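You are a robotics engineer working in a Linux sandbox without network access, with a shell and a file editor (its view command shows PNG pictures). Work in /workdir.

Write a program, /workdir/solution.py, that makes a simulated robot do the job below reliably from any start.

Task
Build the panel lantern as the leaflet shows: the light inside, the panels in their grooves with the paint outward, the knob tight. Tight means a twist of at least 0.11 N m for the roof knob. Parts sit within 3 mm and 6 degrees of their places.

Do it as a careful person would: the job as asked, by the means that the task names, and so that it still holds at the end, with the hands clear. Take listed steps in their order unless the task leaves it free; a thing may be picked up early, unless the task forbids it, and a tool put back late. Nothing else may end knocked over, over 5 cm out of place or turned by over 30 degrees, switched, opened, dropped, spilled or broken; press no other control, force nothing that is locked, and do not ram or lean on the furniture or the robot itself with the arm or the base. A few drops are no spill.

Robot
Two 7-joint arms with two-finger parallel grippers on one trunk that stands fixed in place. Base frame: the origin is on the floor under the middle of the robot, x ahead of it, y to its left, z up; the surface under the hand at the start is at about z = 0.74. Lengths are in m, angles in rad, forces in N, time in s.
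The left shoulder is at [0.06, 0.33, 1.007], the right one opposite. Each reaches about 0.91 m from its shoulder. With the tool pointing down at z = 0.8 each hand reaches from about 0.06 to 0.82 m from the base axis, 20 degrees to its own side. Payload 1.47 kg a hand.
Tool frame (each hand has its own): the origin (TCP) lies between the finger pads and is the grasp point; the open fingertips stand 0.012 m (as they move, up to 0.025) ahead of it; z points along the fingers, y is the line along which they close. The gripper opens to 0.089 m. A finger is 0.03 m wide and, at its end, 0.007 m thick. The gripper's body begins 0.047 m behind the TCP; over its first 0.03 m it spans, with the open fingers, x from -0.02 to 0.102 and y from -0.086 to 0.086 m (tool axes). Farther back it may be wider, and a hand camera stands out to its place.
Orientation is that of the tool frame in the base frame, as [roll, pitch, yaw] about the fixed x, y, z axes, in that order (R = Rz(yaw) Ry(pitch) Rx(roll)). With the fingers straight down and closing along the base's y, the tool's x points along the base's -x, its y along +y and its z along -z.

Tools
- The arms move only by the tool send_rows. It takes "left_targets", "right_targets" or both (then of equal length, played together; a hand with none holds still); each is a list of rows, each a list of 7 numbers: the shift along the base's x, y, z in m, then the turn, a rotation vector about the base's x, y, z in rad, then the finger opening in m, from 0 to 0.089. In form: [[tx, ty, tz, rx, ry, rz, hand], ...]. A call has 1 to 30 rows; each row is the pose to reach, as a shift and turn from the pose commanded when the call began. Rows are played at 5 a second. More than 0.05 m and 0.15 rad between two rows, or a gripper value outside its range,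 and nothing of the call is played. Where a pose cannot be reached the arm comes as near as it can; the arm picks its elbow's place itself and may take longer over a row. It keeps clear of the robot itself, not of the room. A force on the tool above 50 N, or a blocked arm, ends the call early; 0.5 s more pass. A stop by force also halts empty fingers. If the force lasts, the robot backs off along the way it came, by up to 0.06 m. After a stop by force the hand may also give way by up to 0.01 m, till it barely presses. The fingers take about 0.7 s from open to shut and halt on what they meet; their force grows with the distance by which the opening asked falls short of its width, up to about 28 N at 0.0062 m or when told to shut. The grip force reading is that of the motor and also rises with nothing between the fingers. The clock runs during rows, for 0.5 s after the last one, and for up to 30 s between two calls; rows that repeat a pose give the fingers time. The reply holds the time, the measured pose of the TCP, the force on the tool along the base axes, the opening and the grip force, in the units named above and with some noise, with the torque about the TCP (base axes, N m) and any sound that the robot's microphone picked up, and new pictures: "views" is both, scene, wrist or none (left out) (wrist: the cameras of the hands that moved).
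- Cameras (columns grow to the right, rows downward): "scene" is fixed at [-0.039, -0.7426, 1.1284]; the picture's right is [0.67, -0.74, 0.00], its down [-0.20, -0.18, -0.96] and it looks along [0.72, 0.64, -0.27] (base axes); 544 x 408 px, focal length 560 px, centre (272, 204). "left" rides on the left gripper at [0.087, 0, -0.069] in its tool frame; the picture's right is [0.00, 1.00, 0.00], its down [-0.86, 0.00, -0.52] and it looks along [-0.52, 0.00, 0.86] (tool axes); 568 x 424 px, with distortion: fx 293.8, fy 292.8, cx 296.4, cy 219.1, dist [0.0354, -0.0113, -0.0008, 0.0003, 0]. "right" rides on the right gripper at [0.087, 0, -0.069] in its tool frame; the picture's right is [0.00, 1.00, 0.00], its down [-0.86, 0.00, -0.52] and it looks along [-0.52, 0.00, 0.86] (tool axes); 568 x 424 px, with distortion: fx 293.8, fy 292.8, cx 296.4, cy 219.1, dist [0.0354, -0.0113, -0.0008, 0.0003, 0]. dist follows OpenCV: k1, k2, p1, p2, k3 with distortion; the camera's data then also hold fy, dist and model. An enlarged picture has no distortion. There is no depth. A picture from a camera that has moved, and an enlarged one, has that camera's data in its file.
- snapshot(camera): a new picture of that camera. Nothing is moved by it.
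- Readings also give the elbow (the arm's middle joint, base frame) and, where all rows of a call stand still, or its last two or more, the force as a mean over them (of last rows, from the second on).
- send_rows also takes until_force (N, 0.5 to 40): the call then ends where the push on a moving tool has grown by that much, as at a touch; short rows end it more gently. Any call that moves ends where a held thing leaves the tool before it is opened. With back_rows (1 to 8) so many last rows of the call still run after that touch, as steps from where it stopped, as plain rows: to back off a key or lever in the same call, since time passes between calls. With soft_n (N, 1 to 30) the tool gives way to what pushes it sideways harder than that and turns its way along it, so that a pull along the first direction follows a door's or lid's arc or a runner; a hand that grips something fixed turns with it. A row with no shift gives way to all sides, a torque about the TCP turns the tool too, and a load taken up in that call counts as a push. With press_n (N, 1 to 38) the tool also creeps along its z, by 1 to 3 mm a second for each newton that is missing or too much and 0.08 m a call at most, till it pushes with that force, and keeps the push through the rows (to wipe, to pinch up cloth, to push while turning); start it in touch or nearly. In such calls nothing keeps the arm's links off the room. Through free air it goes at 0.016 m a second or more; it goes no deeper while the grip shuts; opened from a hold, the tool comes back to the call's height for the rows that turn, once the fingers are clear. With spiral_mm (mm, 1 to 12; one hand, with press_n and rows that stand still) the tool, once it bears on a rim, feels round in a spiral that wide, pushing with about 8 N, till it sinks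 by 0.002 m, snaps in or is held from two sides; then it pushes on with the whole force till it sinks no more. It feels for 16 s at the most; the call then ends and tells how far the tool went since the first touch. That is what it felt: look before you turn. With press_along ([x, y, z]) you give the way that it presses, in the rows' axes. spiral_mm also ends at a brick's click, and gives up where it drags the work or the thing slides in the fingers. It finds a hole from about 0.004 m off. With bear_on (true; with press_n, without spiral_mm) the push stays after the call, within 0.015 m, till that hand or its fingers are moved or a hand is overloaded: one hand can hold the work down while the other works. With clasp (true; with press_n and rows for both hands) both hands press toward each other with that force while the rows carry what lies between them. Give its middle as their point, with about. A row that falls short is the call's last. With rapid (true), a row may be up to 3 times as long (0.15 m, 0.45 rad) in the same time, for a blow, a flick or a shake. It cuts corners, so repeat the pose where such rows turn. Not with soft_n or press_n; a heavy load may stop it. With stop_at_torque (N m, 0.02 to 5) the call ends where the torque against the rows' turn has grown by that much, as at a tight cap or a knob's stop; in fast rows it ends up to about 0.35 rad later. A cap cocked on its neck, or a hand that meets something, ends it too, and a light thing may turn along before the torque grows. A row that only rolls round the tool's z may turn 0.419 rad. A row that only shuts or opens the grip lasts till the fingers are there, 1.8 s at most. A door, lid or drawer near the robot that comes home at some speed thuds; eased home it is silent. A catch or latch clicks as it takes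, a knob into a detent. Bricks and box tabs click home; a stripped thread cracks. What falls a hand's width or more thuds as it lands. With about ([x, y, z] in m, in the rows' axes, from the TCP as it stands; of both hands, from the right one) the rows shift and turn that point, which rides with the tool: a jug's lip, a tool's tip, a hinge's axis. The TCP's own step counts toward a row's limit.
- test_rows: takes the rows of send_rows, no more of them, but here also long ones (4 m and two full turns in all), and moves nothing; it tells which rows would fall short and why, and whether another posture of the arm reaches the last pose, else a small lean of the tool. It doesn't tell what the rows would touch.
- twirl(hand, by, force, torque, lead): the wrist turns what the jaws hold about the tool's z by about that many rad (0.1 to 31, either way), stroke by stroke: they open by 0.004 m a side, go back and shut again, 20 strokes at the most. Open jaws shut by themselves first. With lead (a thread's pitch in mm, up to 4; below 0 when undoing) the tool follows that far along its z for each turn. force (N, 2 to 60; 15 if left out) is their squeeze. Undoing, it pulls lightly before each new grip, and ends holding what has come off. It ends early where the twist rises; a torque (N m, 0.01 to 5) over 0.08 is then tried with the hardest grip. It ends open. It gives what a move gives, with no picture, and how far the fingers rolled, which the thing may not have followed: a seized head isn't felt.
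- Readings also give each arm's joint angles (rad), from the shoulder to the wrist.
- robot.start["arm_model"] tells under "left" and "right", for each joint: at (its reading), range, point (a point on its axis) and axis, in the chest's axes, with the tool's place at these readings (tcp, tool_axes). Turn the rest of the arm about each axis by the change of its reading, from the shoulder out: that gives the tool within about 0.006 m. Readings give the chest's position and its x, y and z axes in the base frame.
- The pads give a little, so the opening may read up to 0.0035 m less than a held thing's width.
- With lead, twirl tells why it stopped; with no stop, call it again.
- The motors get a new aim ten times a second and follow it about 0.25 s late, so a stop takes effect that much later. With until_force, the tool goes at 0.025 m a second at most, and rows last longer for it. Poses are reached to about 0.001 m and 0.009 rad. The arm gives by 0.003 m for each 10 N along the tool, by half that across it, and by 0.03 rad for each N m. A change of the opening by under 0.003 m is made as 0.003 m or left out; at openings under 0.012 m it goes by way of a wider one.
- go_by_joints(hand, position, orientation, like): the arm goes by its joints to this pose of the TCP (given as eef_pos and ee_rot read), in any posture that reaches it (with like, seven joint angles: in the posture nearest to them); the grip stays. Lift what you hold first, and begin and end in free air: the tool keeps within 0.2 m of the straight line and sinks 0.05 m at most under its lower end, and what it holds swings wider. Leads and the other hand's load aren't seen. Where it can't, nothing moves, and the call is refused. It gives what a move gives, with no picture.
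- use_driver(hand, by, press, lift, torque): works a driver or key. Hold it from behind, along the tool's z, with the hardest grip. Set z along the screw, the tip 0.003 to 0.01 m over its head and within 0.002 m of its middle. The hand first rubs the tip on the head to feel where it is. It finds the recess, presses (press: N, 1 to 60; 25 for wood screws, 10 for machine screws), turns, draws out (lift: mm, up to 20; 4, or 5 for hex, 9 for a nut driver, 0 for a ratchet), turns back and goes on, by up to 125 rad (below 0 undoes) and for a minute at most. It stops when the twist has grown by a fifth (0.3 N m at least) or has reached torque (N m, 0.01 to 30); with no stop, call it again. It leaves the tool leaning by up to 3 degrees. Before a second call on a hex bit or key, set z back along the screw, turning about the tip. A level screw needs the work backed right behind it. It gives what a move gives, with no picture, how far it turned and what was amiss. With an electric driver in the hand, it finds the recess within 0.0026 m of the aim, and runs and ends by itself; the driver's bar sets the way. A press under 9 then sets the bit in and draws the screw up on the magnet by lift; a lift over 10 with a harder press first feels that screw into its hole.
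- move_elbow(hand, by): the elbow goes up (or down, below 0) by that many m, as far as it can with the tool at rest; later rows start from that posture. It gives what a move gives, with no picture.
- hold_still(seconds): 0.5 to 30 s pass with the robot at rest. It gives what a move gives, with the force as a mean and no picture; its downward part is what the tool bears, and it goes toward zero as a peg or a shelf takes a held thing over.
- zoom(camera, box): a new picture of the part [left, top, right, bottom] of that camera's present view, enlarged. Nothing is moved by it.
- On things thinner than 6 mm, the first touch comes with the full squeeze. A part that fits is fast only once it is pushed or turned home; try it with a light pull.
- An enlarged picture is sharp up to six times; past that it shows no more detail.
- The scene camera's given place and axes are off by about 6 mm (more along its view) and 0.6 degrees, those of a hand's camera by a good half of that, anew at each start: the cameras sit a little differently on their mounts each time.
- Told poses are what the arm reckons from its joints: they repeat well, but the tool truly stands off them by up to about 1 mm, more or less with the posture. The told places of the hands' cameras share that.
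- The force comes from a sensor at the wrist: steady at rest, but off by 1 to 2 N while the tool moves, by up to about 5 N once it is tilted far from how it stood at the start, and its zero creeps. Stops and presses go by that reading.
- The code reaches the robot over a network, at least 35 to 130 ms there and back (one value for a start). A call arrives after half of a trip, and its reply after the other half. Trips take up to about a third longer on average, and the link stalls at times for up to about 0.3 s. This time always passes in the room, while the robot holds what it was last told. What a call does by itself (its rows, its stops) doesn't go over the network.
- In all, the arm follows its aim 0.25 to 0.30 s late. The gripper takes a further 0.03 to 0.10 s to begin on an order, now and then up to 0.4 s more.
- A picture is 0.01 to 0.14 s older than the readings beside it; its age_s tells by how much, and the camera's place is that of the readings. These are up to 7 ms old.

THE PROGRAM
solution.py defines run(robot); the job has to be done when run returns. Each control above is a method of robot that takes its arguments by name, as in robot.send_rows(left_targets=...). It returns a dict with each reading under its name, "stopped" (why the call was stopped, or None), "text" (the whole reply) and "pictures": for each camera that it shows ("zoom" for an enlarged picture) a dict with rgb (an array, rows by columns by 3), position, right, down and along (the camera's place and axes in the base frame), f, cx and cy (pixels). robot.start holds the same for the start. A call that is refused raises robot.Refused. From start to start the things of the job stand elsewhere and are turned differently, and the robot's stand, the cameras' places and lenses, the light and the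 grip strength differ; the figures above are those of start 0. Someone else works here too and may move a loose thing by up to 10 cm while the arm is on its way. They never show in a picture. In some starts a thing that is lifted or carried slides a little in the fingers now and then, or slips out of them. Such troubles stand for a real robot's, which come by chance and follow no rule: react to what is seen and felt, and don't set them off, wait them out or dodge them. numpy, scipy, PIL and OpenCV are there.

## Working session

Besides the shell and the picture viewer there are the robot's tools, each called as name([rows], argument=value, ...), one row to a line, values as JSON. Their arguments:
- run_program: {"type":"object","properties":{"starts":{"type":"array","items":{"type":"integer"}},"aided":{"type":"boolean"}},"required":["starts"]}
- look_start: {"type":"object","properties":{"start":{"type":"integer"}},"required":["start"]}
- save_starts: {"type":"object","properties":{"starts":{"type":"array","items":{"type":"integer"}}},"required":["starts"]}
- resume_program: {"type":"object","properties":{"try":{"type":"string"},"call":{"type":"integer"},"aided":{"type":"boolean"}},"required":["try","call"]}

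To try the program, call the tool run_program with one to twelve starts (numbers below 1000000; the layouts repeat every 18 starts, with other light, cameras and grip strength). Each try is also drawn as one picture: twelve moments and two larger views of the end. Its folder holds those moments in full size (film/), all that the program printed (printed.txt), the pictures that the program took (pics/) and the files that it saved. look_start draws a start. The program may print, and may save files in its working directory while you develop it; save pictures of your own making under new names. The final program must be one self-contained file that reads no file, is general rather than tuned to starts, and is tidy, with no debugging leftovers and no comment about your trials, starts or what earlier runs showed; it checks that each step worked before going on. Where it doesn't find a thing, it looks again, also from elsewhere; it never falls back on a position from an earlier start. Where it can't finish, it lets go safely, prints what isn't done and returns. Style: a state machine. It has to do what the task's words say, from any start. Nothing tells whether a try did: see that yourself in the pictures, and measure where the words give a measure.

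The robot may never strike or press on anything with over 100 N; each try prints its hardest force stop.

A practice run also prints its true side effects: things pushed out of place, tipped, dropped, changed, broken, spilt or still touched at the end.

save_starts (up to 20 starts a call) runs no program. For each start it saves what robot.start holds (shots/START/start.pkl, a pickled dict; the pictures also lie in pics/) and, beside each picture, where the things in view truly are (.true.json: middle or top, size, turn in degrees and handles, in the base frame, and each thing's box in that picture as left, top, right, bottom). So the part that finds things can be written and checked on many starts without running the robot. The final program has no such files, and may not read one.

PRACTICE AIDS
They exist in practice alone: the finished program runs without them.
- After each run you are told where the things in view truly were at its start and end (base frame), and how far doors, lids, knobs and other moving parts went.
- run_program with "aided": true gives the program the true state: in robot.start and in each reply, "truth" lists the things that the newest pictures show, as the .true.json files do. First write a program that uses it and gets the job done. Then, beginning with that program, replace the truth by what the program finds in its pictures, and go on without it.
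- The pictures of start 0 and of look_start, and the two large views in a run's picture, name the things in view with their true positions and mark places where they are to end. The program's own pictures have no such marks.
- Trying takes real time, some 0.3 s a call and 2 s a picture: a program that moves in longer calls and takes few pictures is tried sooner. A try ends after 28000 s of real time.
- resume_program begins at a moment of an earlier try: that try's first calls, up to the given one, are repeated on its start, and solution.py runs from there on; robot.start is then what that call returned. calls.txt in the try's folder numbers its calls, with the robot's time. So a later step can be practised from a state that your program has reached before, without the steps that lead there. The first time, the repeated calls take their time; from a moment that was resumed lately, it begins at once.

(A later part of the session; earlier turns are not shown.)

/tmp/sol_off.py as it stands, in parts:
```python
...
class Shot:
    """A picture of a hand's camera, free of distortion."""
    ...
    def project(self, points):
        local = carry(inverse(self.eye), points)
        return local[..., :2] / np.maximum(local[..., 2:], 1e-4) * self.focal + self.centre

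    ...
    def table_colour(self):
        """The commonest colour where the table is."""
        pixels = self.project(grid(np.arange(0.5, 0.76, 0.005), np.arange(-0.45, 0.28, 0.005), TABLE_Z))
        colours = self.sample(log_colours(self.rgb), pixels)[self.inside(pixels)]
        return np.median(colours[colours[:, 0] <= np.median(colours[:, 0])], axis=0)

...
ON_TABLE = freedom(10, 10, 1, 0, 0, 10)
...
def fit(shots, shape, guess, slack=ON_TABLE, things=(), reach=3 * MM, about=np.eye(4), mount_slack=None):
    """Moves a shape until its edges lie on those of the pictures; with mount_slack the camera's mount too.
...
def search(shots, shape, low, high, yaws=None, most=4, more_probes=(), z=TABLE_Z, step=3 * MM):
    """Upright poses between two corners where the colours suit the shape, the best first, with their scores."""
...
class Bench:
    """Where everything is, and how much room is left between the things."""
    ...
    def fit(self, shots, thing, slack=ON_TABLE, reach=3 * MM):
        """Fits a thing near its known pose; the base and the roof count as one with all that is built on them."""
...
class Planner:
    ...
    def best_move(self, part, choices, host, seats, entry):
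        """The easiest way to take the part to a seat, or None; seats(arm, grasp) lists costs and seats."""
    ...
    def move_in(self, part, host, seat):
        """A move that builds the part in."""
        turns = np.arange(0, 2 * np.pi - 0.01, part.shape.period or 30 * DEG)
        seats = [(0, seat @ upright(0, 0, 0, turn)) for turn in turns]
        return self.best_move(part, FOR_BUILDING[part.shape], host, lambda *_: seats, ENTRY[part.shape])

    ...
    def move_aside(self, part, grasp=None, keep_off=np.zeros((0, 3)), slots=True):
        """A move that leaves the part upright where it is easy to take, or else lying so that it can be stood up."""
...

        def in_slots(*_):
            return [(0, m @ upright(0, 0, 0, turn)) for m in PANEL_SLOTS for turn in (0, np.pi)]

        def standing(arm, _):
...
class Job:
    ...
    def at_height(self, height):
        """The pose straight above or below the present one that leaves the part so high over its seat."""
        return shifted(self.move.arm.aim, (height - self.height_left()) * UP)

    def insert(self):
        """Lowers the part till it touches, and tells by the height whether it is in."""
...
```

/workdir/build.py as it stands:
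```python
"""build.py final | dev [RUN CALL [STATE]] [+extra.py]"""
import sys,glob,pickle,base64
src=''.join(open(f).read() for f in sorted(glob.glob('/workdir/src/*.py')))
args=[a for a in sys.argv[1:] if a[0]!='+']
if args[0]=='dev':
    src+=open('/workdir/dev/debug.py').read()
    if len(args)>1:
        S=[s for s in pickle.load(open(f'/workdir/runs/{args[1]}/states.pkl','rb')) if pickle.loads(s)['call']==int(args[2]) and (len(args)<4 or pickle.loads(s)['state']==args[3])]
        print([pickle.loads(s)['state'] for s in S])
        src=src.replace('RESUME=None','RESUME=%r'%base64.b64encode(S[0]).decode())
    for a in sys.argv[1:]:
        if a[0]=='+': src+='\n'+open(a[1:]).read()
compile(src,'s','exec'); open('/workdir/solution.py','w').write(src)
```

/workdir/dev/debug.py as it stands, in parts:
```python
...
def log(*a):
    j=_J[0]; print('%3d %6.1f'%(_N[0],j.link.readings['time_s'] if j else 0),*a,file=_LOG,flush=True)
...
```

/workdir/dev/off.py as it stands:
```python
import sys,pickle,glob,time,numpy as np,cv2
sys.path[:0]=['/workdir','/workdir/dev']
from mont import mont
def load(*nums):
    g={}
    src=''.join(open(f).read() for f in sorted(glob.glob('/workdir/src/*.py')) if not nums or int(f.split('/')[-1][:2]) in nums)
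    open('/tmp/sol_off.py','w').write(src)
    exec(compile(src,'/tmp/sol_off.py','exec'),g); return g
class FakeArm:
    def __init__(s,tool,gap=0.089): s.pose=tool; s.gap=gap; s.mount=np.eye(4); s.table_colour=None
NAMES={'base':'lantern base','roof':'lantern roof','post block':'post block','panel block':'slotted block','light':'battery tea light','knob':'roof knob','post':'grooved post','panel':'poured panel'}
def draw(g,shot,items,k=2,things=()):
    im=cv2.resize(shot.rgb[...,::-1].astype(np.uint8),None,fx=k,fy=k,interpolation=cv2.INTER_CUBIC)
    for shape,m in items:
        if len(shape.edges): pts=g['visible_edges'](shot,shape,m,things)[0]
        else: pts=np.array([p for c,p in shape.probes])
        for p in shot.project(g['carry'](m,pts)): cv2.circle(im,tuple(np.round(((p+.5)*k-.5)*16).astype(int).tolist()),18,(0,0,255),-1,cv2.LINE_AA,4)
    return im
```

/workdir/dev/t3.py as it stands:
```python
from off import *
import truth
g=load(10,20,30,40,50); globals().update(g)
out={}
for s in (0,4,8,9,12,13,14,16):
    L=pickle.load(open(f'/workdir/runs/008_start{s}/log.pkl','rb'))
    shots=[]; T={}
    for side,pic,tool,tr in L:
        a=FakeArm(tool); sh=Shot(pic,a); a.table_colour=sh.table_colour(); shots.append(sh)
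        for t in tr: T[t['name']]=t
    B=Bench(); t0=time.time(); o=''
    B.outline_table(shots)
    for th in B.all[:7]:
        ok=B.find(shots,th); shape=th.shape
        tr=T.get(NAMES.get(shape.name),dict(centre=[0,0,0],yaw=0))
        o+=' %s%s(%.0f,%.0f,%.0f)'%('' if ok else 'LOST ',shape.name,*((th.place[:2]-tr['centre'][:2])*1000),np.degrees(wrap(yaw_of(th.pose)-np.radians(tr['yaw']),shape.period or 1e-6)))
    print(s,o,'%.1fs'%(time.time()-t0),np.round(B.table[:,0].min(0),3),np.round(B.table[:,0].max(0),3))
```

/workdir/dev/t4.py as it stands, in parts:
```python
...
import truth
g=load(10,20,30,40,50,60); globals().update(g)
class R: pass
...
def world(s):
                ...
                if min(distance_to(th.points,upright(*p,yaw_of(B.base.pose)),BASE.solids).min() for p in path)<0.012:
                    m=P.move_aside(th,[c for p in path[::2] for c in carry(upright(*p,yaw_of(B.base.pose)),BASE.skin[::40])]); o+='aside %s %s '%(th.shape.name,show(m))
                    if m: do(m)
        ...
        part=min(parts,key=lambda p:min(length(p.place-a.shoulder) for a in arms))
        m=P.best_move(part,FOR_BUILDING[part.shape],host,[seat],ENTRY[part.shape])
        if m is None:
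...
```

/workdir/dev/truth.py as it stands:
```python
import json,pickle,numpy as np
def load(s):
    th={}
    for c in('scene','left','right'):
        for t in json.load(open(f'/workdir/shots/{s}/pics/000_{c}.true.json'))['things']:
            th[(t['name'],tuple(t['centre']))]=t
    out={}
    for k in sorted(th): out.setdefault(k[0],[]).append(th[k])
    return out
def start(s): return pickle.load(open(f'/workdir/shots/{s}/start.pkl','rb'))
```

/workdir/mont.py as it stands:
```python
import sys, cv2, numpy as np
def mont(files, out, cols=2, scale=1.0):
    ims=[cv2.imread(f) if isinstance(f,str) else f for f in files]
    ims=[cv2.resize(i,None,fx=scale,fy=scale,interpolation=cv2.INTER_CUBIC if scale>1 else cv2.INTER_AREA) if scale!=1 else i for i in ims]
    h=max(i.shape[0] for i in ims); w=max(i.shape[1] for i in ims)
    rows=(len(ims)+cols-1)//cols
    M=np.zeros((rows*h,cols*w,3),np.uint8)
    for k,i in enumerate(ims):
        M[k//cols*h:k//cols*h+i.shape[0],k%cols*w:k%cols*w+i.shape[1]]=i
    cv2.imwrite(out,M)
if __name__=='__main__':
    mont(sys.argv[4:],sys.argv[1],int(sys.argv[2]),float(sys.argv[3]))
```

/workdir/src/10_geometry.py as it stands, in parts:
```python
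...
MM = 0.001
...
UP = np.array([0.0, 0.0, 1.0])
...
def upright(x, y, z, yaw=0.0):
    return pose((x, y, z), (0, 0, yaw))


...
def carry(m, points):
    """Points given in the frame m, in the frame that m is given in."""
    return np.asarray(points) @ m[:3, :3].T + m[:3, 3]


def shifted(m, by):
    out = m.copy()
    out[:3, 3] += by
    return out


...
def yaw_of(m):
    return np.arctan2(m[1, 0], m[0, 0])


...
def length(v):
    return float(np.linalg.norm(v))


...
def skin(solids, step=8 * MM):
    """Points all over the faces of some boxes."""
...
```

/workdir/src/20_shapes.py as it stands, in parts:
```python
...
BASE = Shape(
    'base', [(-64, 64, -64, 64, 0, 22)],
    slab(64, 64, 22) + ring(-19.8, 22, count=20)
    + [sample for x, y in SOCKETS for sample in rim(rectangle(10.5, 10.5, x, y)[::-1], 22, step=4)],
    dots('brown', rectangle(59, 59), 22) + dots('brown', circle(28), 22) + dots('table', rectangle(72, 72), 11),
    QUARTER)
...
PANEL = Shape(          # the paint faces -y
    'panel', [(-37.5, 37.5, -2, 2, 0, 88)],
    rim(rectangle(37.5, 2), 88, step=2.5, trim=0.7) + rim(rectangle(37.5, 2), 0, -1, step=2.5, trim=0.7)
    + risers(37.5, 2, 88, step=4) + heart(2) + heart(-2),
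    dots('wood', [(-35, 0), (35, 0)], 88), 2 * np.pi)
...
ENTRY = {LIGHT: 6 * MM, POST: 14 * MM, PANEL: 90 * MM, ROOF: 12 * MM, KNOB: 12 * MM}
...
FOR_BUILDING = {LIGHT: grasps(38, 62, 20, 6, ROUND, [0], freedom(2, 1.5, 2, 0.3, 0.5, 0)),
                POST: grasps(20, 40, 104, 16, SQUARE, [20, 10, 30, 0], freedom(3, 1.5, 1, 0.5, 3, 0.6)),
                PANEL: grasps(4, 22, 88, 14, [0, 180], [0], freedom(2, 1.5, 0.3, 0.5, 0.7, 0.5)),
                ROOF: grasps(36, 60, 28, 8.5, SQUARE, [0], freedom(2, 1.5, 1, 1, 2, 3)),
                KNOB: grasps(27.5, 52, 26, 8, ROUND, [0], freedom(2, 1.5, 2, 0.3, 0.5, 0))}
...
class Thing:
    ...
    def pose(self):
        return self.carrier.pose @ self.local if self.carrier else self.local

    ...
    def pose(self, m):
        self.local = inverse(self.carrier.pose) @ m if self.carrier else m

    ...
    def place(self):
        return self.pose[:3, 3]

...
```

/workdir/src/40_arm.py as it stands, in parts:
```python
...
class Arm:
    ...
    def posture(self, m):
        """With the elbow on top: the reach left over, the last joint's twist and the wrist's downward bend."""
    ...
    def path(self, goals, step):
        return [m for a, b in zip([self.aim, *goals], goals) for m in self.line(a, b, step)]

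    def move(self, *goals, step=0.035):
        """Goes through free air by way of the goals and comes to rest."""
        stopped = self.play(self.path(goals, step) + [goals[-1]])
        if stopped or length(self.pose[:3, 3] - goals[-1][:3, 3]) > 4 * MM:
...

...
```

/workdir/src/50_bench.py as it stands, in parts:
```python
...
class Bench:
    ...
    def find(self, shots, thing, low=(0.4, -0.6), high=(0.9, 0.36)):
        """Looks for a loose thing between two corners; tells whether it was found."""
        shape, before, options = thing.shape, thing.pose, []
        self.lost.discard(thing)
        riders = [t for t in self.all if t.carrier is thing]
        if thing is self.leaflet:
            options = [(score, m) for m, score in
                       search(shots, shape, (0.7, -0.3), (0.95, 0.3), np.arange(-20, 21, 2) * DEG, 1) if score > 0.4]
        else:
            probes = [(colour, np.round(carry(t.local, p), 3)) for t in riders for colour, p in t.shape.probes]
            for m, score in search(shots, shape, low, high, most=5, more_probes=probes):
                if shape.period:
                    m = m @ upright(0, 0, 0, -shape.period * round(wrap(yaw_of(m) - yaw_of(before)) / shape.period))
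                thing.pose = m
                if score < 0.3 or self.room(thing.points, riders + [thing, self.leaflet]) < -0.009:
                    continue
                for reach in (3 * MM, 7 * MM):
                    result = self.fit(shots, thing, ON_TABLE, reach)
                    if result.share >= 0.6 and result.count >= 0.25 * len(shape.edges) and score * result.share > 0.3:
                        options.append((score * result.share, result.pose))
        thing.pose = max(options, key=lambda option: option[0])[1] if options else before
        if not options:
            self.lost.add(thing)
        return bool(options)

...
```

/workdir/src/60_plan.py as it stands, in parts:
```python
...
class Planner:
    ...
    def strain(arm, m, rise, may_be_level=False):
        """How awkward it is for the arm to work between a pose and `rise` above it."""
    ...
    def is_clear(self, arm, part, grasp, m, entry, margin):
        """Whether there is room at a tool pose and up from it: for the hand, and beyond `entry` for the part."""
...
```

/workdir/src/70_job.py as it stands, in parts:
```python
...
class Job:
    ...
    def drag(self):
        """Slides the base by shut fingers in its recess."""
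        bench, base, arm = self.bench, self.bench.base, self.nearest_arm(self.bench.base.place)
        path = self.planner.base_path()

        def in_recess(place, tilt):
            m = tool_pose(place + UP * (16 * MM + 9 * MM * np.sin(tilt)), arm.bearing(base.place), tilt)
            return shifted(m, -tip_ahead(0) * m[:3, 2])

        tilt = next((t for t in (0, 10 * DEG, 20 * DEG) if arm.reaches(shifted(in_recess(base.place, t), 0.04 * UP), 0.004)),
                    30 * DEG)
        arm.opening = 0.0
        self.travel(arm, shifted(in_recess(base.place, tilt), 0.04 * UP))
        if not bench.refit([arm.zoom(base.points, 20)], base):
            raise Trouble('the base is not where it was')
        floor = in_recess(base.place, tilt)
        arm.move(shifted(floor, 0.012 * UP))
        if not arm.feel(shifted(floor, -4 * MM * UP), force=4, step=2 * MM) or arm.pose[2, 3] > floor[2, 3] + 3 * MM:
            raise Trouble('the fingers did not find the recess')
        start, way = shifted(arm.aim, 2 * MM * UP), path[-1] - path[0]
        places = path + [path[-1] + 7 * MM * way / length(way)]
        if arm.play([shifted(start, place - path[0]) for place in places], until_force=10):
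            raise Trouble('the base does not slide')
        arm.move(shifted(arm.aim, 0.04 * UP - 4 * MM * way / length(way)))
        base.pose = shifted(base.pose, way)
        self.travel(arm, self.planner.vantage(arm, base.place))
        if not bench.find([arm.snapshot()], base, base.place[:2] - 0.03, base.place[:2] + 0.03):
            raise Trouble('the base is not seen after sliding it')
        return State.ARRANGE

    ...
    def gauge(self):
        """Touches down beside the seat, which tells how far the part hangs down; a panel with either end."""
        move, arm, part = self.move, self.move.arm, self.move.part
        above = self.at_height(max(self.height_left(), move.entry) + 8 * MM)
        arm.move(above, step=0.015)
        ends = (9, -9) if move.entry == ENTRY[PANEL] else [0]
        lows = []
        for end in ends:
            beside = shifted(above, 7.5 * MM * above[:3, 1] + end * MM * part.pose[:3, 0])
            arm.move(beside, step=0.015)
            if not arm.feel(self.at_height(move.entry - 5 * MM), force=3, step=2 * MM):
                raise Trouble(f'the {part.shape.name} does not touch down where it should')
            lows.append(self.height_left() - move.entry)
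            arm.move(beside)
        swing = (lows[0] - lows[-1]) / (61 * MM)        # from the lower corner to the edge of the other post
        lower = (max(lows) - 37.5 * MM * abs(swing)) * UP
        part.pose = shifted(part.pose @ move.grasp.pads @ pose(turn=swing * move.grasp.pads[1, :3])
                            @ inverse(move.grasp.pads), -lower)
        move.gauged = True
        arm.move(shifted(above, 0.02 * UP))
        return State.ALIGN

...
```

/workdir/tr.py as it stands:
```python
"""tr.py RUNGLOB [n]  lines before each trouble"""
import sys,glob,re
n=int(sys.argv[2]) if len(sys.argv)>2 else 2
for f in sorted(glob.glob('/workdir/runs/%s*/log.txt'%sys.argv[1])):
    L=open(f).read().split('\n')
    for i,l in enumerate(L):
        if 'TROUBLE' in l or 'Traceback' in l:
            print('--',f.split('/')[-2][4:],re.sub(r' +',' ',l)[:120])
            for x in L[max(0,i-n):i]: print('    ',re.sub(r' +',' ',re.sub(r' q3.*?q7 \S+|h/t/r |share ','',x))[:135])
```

```bash
cd /workdir && python3 - <<'E'
import re
s=open('dev/t4.py').read()
s=s.replace("g=load(10,20,30,40,50,60)","g=load(10,20,30,35,40,50,60)")
s=s.replace("m=P.move_aside(th,[c for p in path[::2] for c in carry(upright(*p,yaw_of(B.base.pose)),BASE.skin[::40])])","m=P.move_aside(th,keep_off=np.array([c for p in path[::2] for c in carry(upright(*p,yaw_of(B.base.pose)),BASE.skin[::7])]))")
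s=s.replace("P.best_move(part,FOR_BUILDING[part.shape],host,[seat],ENTRY[part.shape])","P.move_in(part,host,seat)")
open('dev/t4.py','w').write(s)
s=open('dev/t3.py').read().replace("load(10,20,30,40,50)","load(10,20,30,35,40,50)"); open('dev/t3.py','w').write(s)
E
cd dev; (timeout 550 python3 t4.py > /tmp/t4.out 2>&1 &) ; timeout 500 python3 t3.py; sleep 100; cat /tmp/t4.out
```

```text
0  base(2,-3,-0) roof(-3,-0,-0) panel block(0,-2,-0) post block(-3,-3,-1) light(1,-1,-0) knob(0,-3,-0) leaflet(805,-3,0) 5.4s [ 0.408 -0.661] [0.858 0.338]
4  base(3,1,0) roof(2,7,0) panel block(2,3,0) post block(1,9,0) light(2,3,-0) LOST knob(-502,149,0) leaflet(847,-117,2) 4.8s [ 0.462 -0.661] [0.861 0.293]
8  base(5,-3,-0) roof(6,-4,0) panel block(-2,-2,0) post block(-1,-4,0) LOST light(-500,96,-0) knob(7,-4,0) leaflet(793,-27,0) 5.5s [ 0.408 -0.661] [0.861 0.335]
9  base(6,1,0) roof(4,-2,-1) panel block(7,3,-0) post block(6,3,-0) light(-2,3,0) knob(4,-3,-0) leaflet(811,42,-2) 5.8s [ 0.411 -0.661] [0.861 0.338]
12  base(-1,-3,0) roof(2,-1,1) panel block(-1,-4,0) post block(-1,-2,0) light(0,-4,-0) knob(2,-2,-0) leaflet(838,-30,4) 6.4s [ 0.459 -0.658] [0.858 0.284]
13  base(-1,2,-0) roof(-2,5,-0) panel block(-4,1,-0) post block(-2,2,0) light(-2,8,-0) knob(-1,2,-0) leaflet(817,-57,0) 5.0s [ 0.459 -0.658] [0.858 0.296]
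14  base(-3,-1,0) roof(-3,1,-0) panel block(-3,-2,0) post block(-2,0,1) LOST light(-690,9,0) knob(5,2,0) leaflet(802,-45,-2) 6.5s [ 0.405 -0.664] [0.858 0.338]
16  base(-1,-0,0) roof(0,-0,0) panel block(-1,1,0) post block(-1,0,-0) light(-3,3,-0) knob(-1,0,0) leaflet(784,39,2) 5.8s [ 0.405 -0.658] [0.858 0.344]
0 drag [-105.   25.] aside knob r16>30/-0 l-21>-32/-0 r98>-2/20 r-82>88/20 r8>-2/20 r98>-2/20 l-81>-2/-0 r99>-92/-0 l99>-2/-0 l-81>-92/-0 r26>-2/-0 r30>28/-0  5s
1 drag [-75.  50.] l16>-24/-0 r96>6/20 r-84>96/20 r6>6/20 r6>-84/20 r97>6/-0 l-83>-84/-0 l-83>6/-0 l97>-84/-0 r-7>6/-0 r-13>36/-0  3s
2 drag [-55.   5.] l2>-36/-0 r-1>24/20 r89>24/20 r-1>114/20 r-1>24/20 r86>-66/-0 l86>24/-0 l-94>-66/-0 l-94>24/-0 r-2>24/-0 r-8>24/-0  1s
3 l-4>-39/-0 r90>-9/20 r-90>81/20 r-0>-9/20 r90>-9/20 l-102>-9/-0 l78>-99/-0 l78>-9/-0 l-102>-99/-0 r-14>-9/-0 r14>21/-0  1s
4 drag [-95.  65.] aside light l-25>-30/-0 l-30>-40/-0 r-87>110/20 r3>110/20 r3>-70/20 r-87>110/20 l77>-70/-0 l77>20/-0 l-103>-70/-0 [panel l-13>-13/20] NONE r3>20/-0 l-43>-40/-0  7s
5 drag [-10.  10.] [light r18>60/20] r30>39/-0 r7>-51/20 r-83>129/20 r7>39/20 r7>-51/20 l83>39/-0 l-97>-51/-0 l-97>39/-0 l83>-51/-0 r28>39/-0 r18>39/-0  3s
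6 drag [-15.  15.] l-42>-39/-0 r-19>-9/20 r71>-9/20 r-19>81/20 r-19>-9/20 r-72>81/-0 l108>-9/-0 l-72>-99/-0 l-72>-9/-0 r-28>-9/-0 r32>21/-0  1s
7 drag [-70.  20.] aside light l-25>-30/-0 l-30>-19/-0 r-0>101/20 r-0>11/20 r90>-79/20 r-0>101/20 l62>11/-0 l-118>-79/-0 l-118>11/-0 l62>-79/-0 r42>11/-0 r24>41/-0  5s
8 drag [-60.  60.] l-47>-35/-0 r-86>115/20 r4>115/20 r4>-65/20 r-86>115/20 l-120>-65/-0 l-120>25/-0 l60>-65/-0 l60>25/-0 r-29>25/-0 [knob r-2>-30/20] r-0>25/-0  3s
9 drag [-15.  -5.] l1>-18/-0 r11>102/20 r11>12/20 r-79>102/20 r11>102/20 [panel NONE] NONE [panel NONE] NONE [panel NONE] NONE [panel NONE] NONE r3>12/-0 r2>42/-0  5s
10 drag [-50.  30.] l-27>-19/-0 r5>-19/20 r95>-19/20 r5>71/20 r5>-19/20 l82>-109/-0 l82>-19/-0 l-98>-109/-0 l-98>-19/-0 r16>71/-0 r-5>41/-0  2s
11 l28>-19/-0 r2>11/20 r92>11/20 r2>101/20 r2>11/20 l86>-79/-0 r86>11/-0 l-94>-79/-0 l-94>11/-0 r5>11/-0 r15>41/-0  1s
12 drag [-60.  40.] aside light l-22>-60/-0 r60>38/-0 r-3>8/20 r87>8/20 r-3>98/20 r-3>8/20 l63>-82/-0 l63>8/-0 l-117>-82/-0 [panel l-27>-27/10] NONE r-33>8/-0 r-6>38/-0  7s
13 drag [-20. 130.] l-12>-50/-0 r99>-20/20 r-81>70/20 r9>-20/20 r9>-110/20 l58>-20/-0 l-122>-110/-0 l-122>-20/-0 [panel l-32>-32/10] NONE r7>70/-0 r8>40/-0  5s
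14 r43>23/-0 r-98>83/20 r-8>83/20 r82>-7/20 r-8>173/20 l-106>-97/-0 l-106>-7/-0 l74>-97/-0 l74>-7/-0 r1>-7/-0 r11>23/-0  1s
15 drag [-30.  25.] l4>-40/-0 r3>80/20 r3>-10/20 r-87>80/20 r3>80/20 r93>-10/-0 r93>80/-0 l-87>-10/-0 l93>-100/-0 r41>-10/-0 r-2>20/-0  1s
16 r56>28/-0 r-1>-2/20 l-1>-92/20 r-1>88/20 r-1>-2/20 l93>-92/-0 l93>-2/-0 l-87>-92/-0 l-87>-2/-0 r-50>-2/-0 r11>28/-0  1s
17 drag [-80.  10.] l-47>-39/-0 r64>-39/20 r-26>141/20 r64>51/20 r64>-39/20 l-72>-39/-0 l-72>51/-0 l108>-39/-0 l-72>-129/-0 r-47>51/-0 r4>21/-0  2s
```

```bash
cd /workdir/dev && cat > t5.py <<'E'
from t4 import *
for s in (9,4,12,13):
    B,arms,P=world(s)
    print(s,'block',np.round(B.panel_block.place,3),np.degrees(yaw_of(B.panel_block.pose)).round(),'leaflet',B.leaflet.place, 'base',B.base.place.round(3))
    for p in B.panels:
        o=[]
        for g_ in FOR_BUILDING[PANEL]:
            a=arms[0]; m=p.pose@g_.tool
            o.append((round(a.posture(m).spare,3),round(a.posture(shifted(m,0.025*UP)).spare,3),round(a.posture(m).twist,1),round(P.strain(a,m,0.025),2),P.is_clear(a,p,g_,m,0.016,-1.8*MM)))
        print('  ',p.place.round(3),o)
E
python3 t5.py; diff /tmp/src_bak2/60_plan.py ../src/60_plan.py | grep '^<' | head -90
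```

```text
9 block [0. 0. 0.] 0.0 leaflet [ 0.78 -0.02  0.74] base [ 0.629 -0.02   0.74 ]
   [ 0.    -0.068  0.008] [(-0.097, -0.075, np.float64(1.7), inf, False), (-0.097, -0.075, np.float64(-1.4), inf, False)]
   [ 0.    -0.022  0.008] [(-0.079, -0.056, np.float64(1.7), inf, False), (-0.079, -0.056, np.float64(-1.4), inf, False)]
   [0.    0.022 0.008] [(-0.063, -0.039, np.float64(1.8), inf, False), (-0.063, -0.039, np.float64(-1.4), inf, False)]
   [0.    0.068 0.008] [(-0.049, -0.025, np.float64(1.8), inf, False), (-0.049, -0.025, np.float64(-1.3), inf, False)]
4 block [0.701 0.132 0.74 ] -103.0 leaflet [ 0.81494086 -0.02        0.74      ] base [ 0.698 -0.075  0.74 ]
   [0.635 0.147 0.748] [(0.114, 0.11, np.float64(-1.5), np.float64(0.13), True), (0.114, 0.11, np.float64(1.7), np.float64(0.16), True)]
   [0.679 0.137 0.748] [(0.069, 0.065, np.float64(-1.5), np.float64(0.13), True), (0.069, 0.065, np.float64(1.6), np.float64(0.16), True)]
   [0.723 0.127 0.748] [(0.024, 0.021, np.float64(-1.5), np.float64(0.27), True), (0.024, 0.021, np.float64(1.6), np.float64(0.3), True)]
   [0.767 0.117 0.748] [(-0.02, -0.023, np.float64(-1.5), inf, True), (-0.02, -0.023, np.float64(1.6), inf, True)]
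12 block [0.674 0.106 0.74 ] -117.0 leaflet [ 0.81915021 -0.02        0.74      ] base [ 0.651 -0.071  0.74 ]
   [0.614 0.137 0.748] [(0.13, 0.126, np.float64(-1.7), np.float64(0.17), True), (0.13, 0.126, np.float64(1.4), np.float64(0.12), True)]
   [0.654 0.116 0.748] [(0.086, 0.082, np.float64(-1.7), np.float64(0.17), True), (0.086, 0.082, np.float64(1.4), np.float64(0.13), True)]
   [0.694 0.096 0.748] [(0.042, 0.038, np.float64(-1.7), np.float64(0.17), True), (0.042, 0.038, np.float64(1.5), np.float64(0.13), True)]
   [0.734 0.075 0.748] [(-0.003, -0.006, np.float64(-1.7), inf, True), (-0.003, -0.006, np.float64(1.5), inf, True)]
13 block [0.665 0.076 0.74 ] -122.0 leaflet [ 0.80849439 -0.02        0.74      ] base [ 0.567 -0.204  0.74 ]
   [0.608 0.112 0.748] [(0.127, 0.123, np.float64(-1.8), np.float64(0.18), True), (0.127, 0.123, np.float64(1.4), np.float64(0.12), True)]
   [0.646 0.088 0.748] [(0.083, 0.08, np.float64(-1.7), np.float64(0.18), True), (0.083, 0.08, np.float64(1.4), np.float64(0.12), True)]
   [0.684 0.064 0.748] [(0.039, 0.036, np.float64(-1.7), np.float64(0.18), True), (0.039, 0.036, np.float64(1.4), np.float64(0.12), True)]
   [0.722 0.04  0.748] [(-0.005, -0.008, np.float64(-1.7), inf, True), (-0.005, -0.008, np.float64(1.4), inf, True)]
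<         self.tries = 0
<     def strain(arm, m, rise):
<         if spare < 0.004 or abs(low.twist) > arm.MOST_TWIST or low.bend < 0.05 or m[2, 2] > -0.5:
<     def is_clear(self, arm, part, grasp, m, entry):
<         """Whether hand and part have room at a tool pose and on the way up from it."""
<         if carry(m, hand)[:, 2].min() < TABLE_Z + 0.5 * MM:
<             return False
<         for tool in [m] + self.way_up(arm, m, np.concatenate([hand, load])):
<             if self.bench.room(carry(tool, hand), [part]) < 2 * MM:
<                 return False
<             if tool[2, 3] - m[2, 3] > entry + 0.014 and self.bench.room(carry(tool, load), [part]) < 2 * MM:
<                 return False
<         return True
<         """The easiest way to take the part to one of the seats, or None."""
<         options, turns = [], np.arange(0, 2 * np.pi - 0.01, part.shape.period or 30 * DEG)
<         for arm, grasp in itertools.product(self.arms, choices):
<             pick = self.strain(arm, part.pose @ grasp.tool, 0.025) + grasp.cost
<             if pick == np.inf:
<                 continue
<             for (rank, seat), turn in itertools.product(enumerate(seats), turns):
<                 move = Move(part, arm, grasp, host, seat @ upright(0, 0, 0, turn), entry)
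<                 cost = pick + self.strain(arm, move.target @ grasp.tool, entry + 0.012) + 0.1 * rank
<                     options.append((cost, move))
<         can_pick = functools.cache(lambda arm, k: self.is_clear(
<             arm, part, choices[k], part.pose @ choices[k].tool, 0.016))
<         for _, move in sorted(options, key=lambda option: option[0]):
<             index = next(k for k, grasp in enumerate(choices) if grasp is move.grasp)
<             if can_pick(move.arm, index) and self.is_clear(move.arm, part, move.grasp, move.target @ move.grasp.tool, entry):
<                 return move
<         return None
< 
<     def move_aside(self, part, keep_off=np.zeros((0, 3))):
<         """A move that leaves the part upright where it is easy to take, away from the points to keep off."""
<         bench = self.bench
<         if part.shape is PANEL:
<             taken = [t.local[:3, 3] for t in bench.panels if t.carrier is bench.panel_block]
<             slots = [m for m in PANEL_SLOTS if all(length(m[:3, 3] - place) > 0.02 for place in taken)]
<             slots.sort(key=lambda m: length((bench.panel_block.pose @ m)[:2, 3]))
<             seats = [m @ upright(0, 0, 0, turn) for m in slots[:2] for turn in (0, np.pi)]
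<             return self.best_move(part, FOR_MOVING[PANEL], bench.panel_block, seats, 14 * MM)
<         for place in grid(np.arange(0.42, 0.72, 0.02), np.arange(-0.5, 0.34, 0.02), TABLE_Z).reshape(-1, 3):
<             room = min([bench.room(place[None] + 0.01 * UP, [part], 0.2)] + [np.hypot(*(keep_off - place).T[:2]).min(initial=1)])
<             near = min(length((place - arm.shoulder)[:2]) for arm in self.arms) < 0.63
<             if near and room > part.shape.radius + 0.03 and bench.inside_table(place[None]) > part.shape.radius + 0.025:
<                 spots.append((length(place - part.place) + 4 * max(0, part.shape.radius + 0.06 - room), place))
<         seats = [upright(*place, turn) for _, place in sorted(spots, key=lambda spot: spot[0])[:5]
<                  for turn in (np.arange(4) * QUARTER if part.shape is POST else [0])]
<         return self.best_move(part, FOR_MOVING[part.shape], None, seats, 0.0)
```

```bash
cd /workdir && python3 - <<'E'
import sys; sys.path.insert(0,'dev'); from ed import *
sub(P,"""        def in_slots(*_):
            return [(0, m @ upright(0, 0, 0, turn)) for m in PANEL_SLOTS for turn in (0, np.pi)]
""","""        def in_slots(arm, _):
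            places = [(self.bench.panel_block.pose @ m)[:3, 3] for m in PANEL_SLOTS]
            return [(4 * length(place - arm.shoulder), m @ upright(0, 0, 0, turn))
                    for m, place in zip(PANEL_SLOTS, places) for turn in (0, np.pi) if length(place - part.place) > 0.02]
""")
E
cd dev; cat > t6.py <<'E'
from off import *
g=load(10,20,30,35,40,50); globals().update(g)
ims=[]
for s,nm in ((4,'knob'),(8,'light'),(14,'light')):
    L=pickle.load(open(f'/workdir/runs/008_start{s}/log.pkl','rb'))
    shots=[]; T={}
    for side,pic,tool,tr in L:
        a=FakeArm(tool); sh=Shot(pic,a); a.table_colour=sh.table_colour(); shots.append(sh)
        for t in tr: T[t['name']]=t
    B=Bench(); th=getattr(B,nm); c=np.array(T[NAMES[nm]]['centre'])
    for m,sc in search(shots,th.shape,(0.4,-0.6),(0.9,0.36),most=5):
        th.pose=m; B.lost.discard(th); r=B.fit(shots,th,ON_TABLE,3*MM); r2=B.fit(shots,th,ON_TABLE,7*MM)
        print(s,np.round((m[:3,3]-c)[:2]*1000),'%.2f'%sc,'%.2f %d %.2f %d'%(r.share,r.count,r2.share,r2.count),[round(B.fit([x],th,ON_TABLE,5*MM).share,2) for x in shots])
    for sh in shots:
        p=sh.project(c).round().astype(int); im=cv2.copyMakeBorder(sh.rgb[...,::-1].astype(np.uint8),200,200,200,200,0)
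        p=np.clip(p+200,60,[900,760]); ims.append(cv2.resize(im[p[1]-50:p[1]+50,p[0]-50:p[0]+50],(240,240),interpolation=cv2.INTER_CUBIC))
cv2.imwrite('/tmp/a.png',np.hstack(ims))
E
python3 t6.py
```

```text
4 [0. 5.] 0.79 0.58 122 0.58 122 [0.82, 0.8]
4 [12.  5.] 0.43 0.36 118 0.40 122 [0.4, 0.54]
4 [ 6. -7.] 0.37 0.29 119 0.42 122 [0.44, 0.54]
4 [ 6. 17.] 0.36 0.40 122 0.38 122 [0.46, 0.26]
4 [-6. -7.] 0.23 0.33 123 0.26 119 [0.44, 0.5]
8 [ 5. -3.] 0.63 0.53 131 0.51 130 [0.52, 0.78]
8 [302.  24.] 0.48 0.32 123 0.33 122 [0.44, 0.38]
8 [299.   3.] 0.48 0.19 123 0.22 123 [0.28, 0.21]
8 [299. 135.] 0.47 0.30 125 0.24 122 [0.3, 0.34]
8 [302. 120.] 0.46 0.34 121 0.34 121 [0.36, 0.4]
14 [-5.  3.] 0.65 0.54 116 0.54 116 [0.78, 0.87]
14 [ 115. -228.] 0.49 0.40 115 0.33 115 [0.39, 0.35]
14 [121.  27.] 0.49 0.27 121 0.39 106 [0.36, 0.39]
14 [ 118. -108.] 0.49 0.26 118 0.33 117 [0.33, 0.33]
14 [118. -90.] 0.48 0.34 123 0.33 123 [0.52, 0.3]
```

View /tmp/a.png

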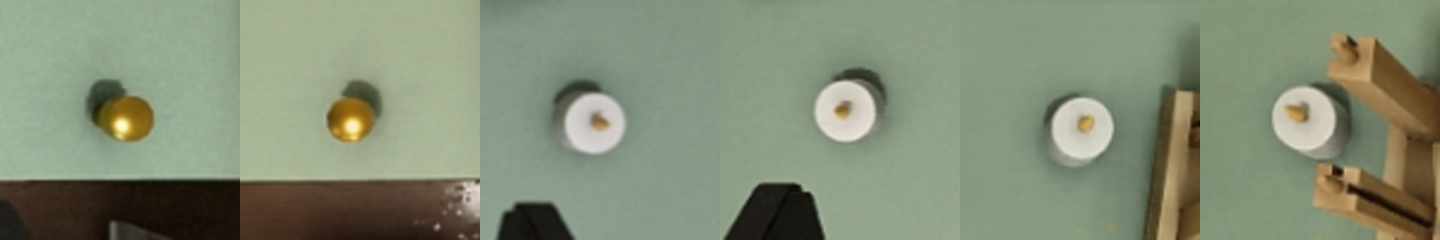

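```bash
cd /workdir && python3 - <<'E'
import sys; sys.path.insert(0,'dev'); from ed import *
sub(B,"""                for reach in (3 * MM, 7 * MM):
                    result = self.fit(shots, thing, ON_TABLE, reach)
                    if result.share >= 0.6 and result.count >= 0.25 * len(shape.edges) and score * result.share > 0.3:
                        options.append((score * result.share, result.pose))
""","""                for shot, reach in itertools.product(shots, (3 * MM, 7 * MM)):
                    found, share, count = self.fit([shot], thing, ON_TABLE, reach)
                    if share >= 0.6 and count >= 0.25 * len(shape.edges) and score * share > 0.3:
                        options.append((score * share * count / (count + 20), found))
""")
E
cd dev; python3 t3.py | cut -c1-150; cd ..; python3 tr.py '022_start6' 4 | head -40; python3 tr.py '022_start8' 6 | grep -A7 DRAG | head -20;  python3 tr.py '022_start8' 8 | grep -A9 recess | head -20; python3 tr.py '022_start3' 5 | grep -A6 'out of reach' | head -20
```

```text
0  base(1,-2,-0) roof(-3,-0,-0) panel block(0,-1,0) post block(-2,-1,-1) light(1,-1,-0) knob(1,-3,-0) leaflet(805,-3,0) 5.0s [ 0.408 -0.661] [0.858 0.
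4  base(3,2,0) roof(2,7,0) panel block(-1,5,1) post block(1,9,0) light(2,4,-0) knob(2,1,0) leaflet(847,-117,2) 4.5s [ 0.462 -0.661] [0.861 0.293]
8  base(6,-3,-0) roof(6,-4,0) panel block(1,-2,0) post block(6,-3,-0) light(5,2,-0) knob(7,-4,0) leaflet(793,-27,0) 4.9s [ 0.408 -0.661] [0.861 0.335]
9  base(-0,0,0) roof(3,-2,-1) panel block(7,0,-1) post block(1,3,-0) light(-2,3,0) knob(4,-3,-0) leaflet(811,42,-2) 3.6s [ 0.411 -0.661] [0.861 0.338]
12  base(-2,-4,-0) roof(2,-1,1) panel block(-0,-3,1) post block(0,-2,0) light(1,-4,-0) knob(2,-2,-0) leaflet(838,-30,4) 3.9s [ 0.459 -0.658] [0.858 0.
13  base(-1,2,-0) roof(-2,5,-0) panel block(-2,0,-0) post block(-3,2,0) light(-2,8,-0) knob(-1,2,-0) leaflet(817,-57,0) 4.2s [ 0.459 -0.658] [0.858 0.
14  base(-3,-1,0) roof(-3,0,-0) panel block(-3,-2,0) post block(-3,1,1) light(1,10,0) knob(5,2,0) leaflet(802,-45,-2) 5.1s [ 0.405 -0.664] [0.858 0.33
16  base(-1,1,0) roof(0,-0,0) panel block(-1,2,0) post block(0,-2,0) light(-3,3,-0) knob(-1,0,0) leaflet(784,39,2) 4.8s [ 0.405 -0.658] [0.858 0.344]
-- start6  26 48.5 TROUBLE not found
      26 48.5 fit knob [2, 4] 0.63 n 125 d (1.30 0.59 0.00 | 0.00 0.00 0.00) at 722.3 -83.4 740.0 T -1.3 0.4 -0.5 y0 t0
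      26 48.5 fit knob [2, 4] 0.63 n 125 d (1.30 0.59 0.00 | 0.00 0.00 0.00) at 722.3 -83.4 740.0 T -1.3 0.4 -0.5 y0 t0
      26 48.5 fit knob [2, 4] 0.64 n 125 d (1.28 -11.41 0.00 | 0.00 0.00 0.00) at 722.3 -83.4 740.0 T -1.3 0.4 -0.5 y0 t0
      26 48.5 HUNT the light 
-- start6  43 87.2 TROUBLE the light is not where it was
      40 79.5 CHOOSE the light 
      41 83.3 send r 14 at 379.5 -420.5 1079.9 0.3 29.7 0.1 F [-0.3 0. 0.1] Tz -0.02 gap 0.0 
      42 87.2 send l 16 at 783.9 150.3 900.6 12.2 29.7 -0.3 F [-0.1 0.6 0.5] Tz -0.04 gap 88.9 
      43 87.2 fit light [43] 0.00 n 9 d (0.00 0.00 0.00 | 0.00 0.00 0.00) at 819.3 158.0 740.0 T -353.3 -134.0 -0.5 y-0 t0
-- start6  47 92.5 TROUBLE not found
      47 92.5 fit post block [47] 0.94 n 36 d (0.51 -0.98 0.18 | 0.00 0.00 -0.11) at 718.5 -239.6 740.2 T -1.5 0.6 -0.2 y0 t0
      47 92.5 fit knob [45] 0.78 n 63 d (-2.11 1.72 0.00 | 0.00 0.00 0.00) at 720.2 -81.7 740.0 T 0.8 -1.3 -0.5 y0 t0
      47 92.5 fit knob [47] 0.79 n 62 d (0.61 0.18 0.00 | 0.00 0.00 0.00) at 722.9 -83.2 740.0 T -1.9 0.2 -0.5 y0 t0
      47 92.5 HUNT the light 
-- start6  54 102.6 TROUBLE the light is not where it was
      51 96.9 CHOOSE the light 
      52 99.8 send r 8 at 380.1 -419.6 1079.8 0.3 29.7 0.1 F [-0.4 0. -0.4] Tz -0.03 gap 0.0 
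      53 102.6 send l 10 at 783.0 166.3 901.0 -12.6 29.9 -0.4 F [0.3 0. 0.2] Tz -0.01 gap 88.9 
      54 102.6 fit light [54] 0.00 n 10 d (0.00 0.00 0.00 | 0.00 0.00 0.00) at 818.3 157.9 740.0 T -352.3 -133.9 -0.5 y-0 t0
-- start8  40 87.5 TROUBLE the fingers did not find the recess
      34 70.5 ARRANGE the light 
      34 70.5 DRAG the light 
      35 74.9 send l 6 at 379.5 419.4 1079.7 0.0 30.0 0.0 F [0. 0.2 0.6] Tz 0.0 gap 88.8 
      36 79.5 send r 14 at 664.6 -63.7 908.0 23.7 -0.2 -0.1 F [-0.3 0.1 0.3] Tz -0.01 gap 0.0 
      37 83.8 send r 18 until_f=6 at 664.4 -63.4 820.6 23.7 -0.2 -0.1 F [0.1 0.2 0.1] Tz 0.0 gap 0.0 
      38 83.8 fit base [38] 0.93 n 167 d (0.41 -0.46 0.53 | 0.00 0.00 0.37) at 664.5 -64.3 740.5 T -0.5 0.3 -0.5 y1 t0
      39 85.2 send r 2 at 664.3 -64.5 793.0 23.7 -0.2 -0.1 F [0. 0. 0.] Tz 0.0 gap 0.0 
      40 87.5 send r 8 until_f=4 at 664.9 -64.1 780.0 23.7 -0.1 -0.1 F [-0.8 -0.5 3. ] Tz 0.01 gap 0.0 
-- start3 266 399.7 TROUBLE the left hand did not arrive: out of reach
     263 393.2 send l 9 until_f=6 at 587.5 168.9 832.0 -102.1 -0.0 -0.6 F [-0.4 0.1 0.2] Tz -0.01 gap 22.4 
     264 394.3 send l 1 at 587.7 169.3 832.1 -102.0 -0.0 -0.6 F [-0.3 0.2 0.2] Tz -0.01 gap 4.0 
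     265 395.7 send l 4 at 587.6 169.0 854.5 -102.0 -0.0 -0.6 F [-0.6 0.4 -0.2] Tz -0.01 gap 4.0 
     265 395.7 ALIGN panel 3 left panel try 0
     266 399.7 send l 18 at 568.1 -41.0 967.5 -19.4 0.1 0.1 F [-0.5 0.3 -0.2] Tz 0.0 gap 4.0 
```

```bash
cd /workdir && python3 - <<'E'
import sys; sys.path.insert(0,'dev'); from ed import *
sub(J,"shifted(floor, -4 * MM * UP), force=4","shifted(floor, -9 * MM * UP), force=4")
sub(J,"self.at_height(move.entry - 5 * MM), force=3","self.at_height(move.entry - 7 * MM), force=3")
E
grep -nE '^ *(25[5-9]|26[0-9]|27[0-5]) ' runs/022_start3/log.txt | grep -v ' fit ' | cut -c1-190 | sed 's/  */ /g'; sed -n '266,267p' runs/022_start3/calls.txt | cut -c1-300
```

```text
351:255 383.4 send l 4 at 523.1 232.0 926.7 h/t/r -17.6 30.1 -0.1 F [-0.4 0.1 0. ] Tz 0.0 gap 88.8 q3 -1.1 q5 -0.7 q6 0.3/0.2 q7 0.4/-0.1 
352:256 383.4 CHOOSE panel 3 
353:257 384.7 send l 3 at 476.5 198.1 921.8 h/t/r -17.5 25.1 -0.1 F [-0.1 0.3 -0.1] Tz -0.02 gap 88.8 q3 -0.9 q5 -0.7 q6 0.4/0.3 q7 0.5/0.0 
356:259 384.7 PICK panel 3 left panel try 0
357:260 388.4 send l 13 at 588.4 168.7 907.5 h/t/r -101.8 0.1 -0.3 F [-0.4 0.4 0.3] Tz -0.01 gap 22.4 q3 -1.9 q5 -0.7 q6 1.2/1.0 q7 -1.0/-1.5 
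358:261 390.6 send l 8 until_f=6 at 588.4 168.5 872.4 h/t/r -101.8 -0.0 -0.3 F [-0.5 0.3 0.1] Tz -0.01 gap 22.4 q3 -2.0 q5 -0.8 q6 1.2/0.9 q7 -1.0/-1.5 
361:263 393.2 send l 9 until_f=6 at 587.5 168.9 832.0 h/t/r -102.1 -0.0 -0.6 F [-0.4 0.1 0.2] Tz -0.01 gap 22.4 q3 -2.0 q5 -0.8 q6 1.1/0.9 q7 -1.0/-1.5 
362:264 394.3 send l 1 at 587.7 169.3 832.1 h/t/r -102.0 -0.0 -0.6 F [-0.3 0.2 0.2] Tz -0.01 gap 4.0 q3 -2.0 q5 -0.8 q6 1.1/0.9 q7 -1.0/-1.5 
363:265 395.7 send l 4 at 587.6 169.0 854.5 h/t/r -102.0 -0.0 -0.6 F [-0.6 0.4 -0.2] Tz -0.01 gap 4.0 q3 -2.0 q5 -0.8 q6 1.1/0.9 q7 -1.0/-1.5 
364:265 395.7 ALIGN panel 3 left panel try 0
365:266 399.7 send l 18 at 568.1 -41.0 967.5 h/t/r -19.4 0.1 0.1 F [-0.5 0.3 -0.2] Tz 0.0 gap 4.0 q3 -1.6 q5 -1.1 q6 1.7/1.3 q7 0.8/0.3 
366:266 399.7 TROUBLE the left hand did not arrive: out of reach
367:266 399.7 RECOVER panel 3 left panel try 0
368:266 399.7 SURVEY panel 3 left panel try 0
369:267 402.1 send l 9 at 510.3 130.5 1110.3 h/t/r -0.2 29.8 -0.3 F [-0.4 0.1 0. ] Tz -0.02 gap 4.0 q3 -1.0 q5 -1.3 q6 1.6/0.9 q7 1.2/0.4 
370:269 404.5 send r 8 at 510.2 -249.8 1109.5 h/t/r -0.2 29.8 -0.2 F [ 2. -1.5 -0.2] Tz 0.11 gap 88.8 q3 -0.1 q5 -0.2 q6 0.8/0.8 q7 0.4/-0.2 
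381:270 404.5 HUNT panel 3 left panel try 0
382:270 404.5 ALIGN panel 3 left panel try 0
383:271 407.3 send r 8 at 379.8 -420.5 1079.4 h/t/r -0.2 29.9 -0.2 F [ 2. -1. -0.3] Tz 0.08 gap 88.8 q3 -0.4 q5 -0.3 q6 1.0/1.0 q7 -0.0/0.3 
384:272 410.7 send l 9 at 566.0 -68.2 968.2 h/t/r -9.1 -0.0 -0.0 F [-0.2 0.2 0. ] Tz -0.01 gap 4.0 q3 -0.6 q5 0.4 q6 1.4/1.4 q7 0.3/0.5 
389:274 413.0 send l 7 until_f=4 at 568.4 -68.1 943.7 h/t/r -9.2 0.4 -0.6 F [-0.5 0.2 0.1] Tz -0.01 gap 4.0 q3 -0.6 q5 0.4 q6 1.3/1.3 q7 0.3/0.5 
266 399.7 s send_rows
267 402.1 s send_rows
```

```bash
cd /workdir && python3 build.py dev
```

```text
(no output)
```

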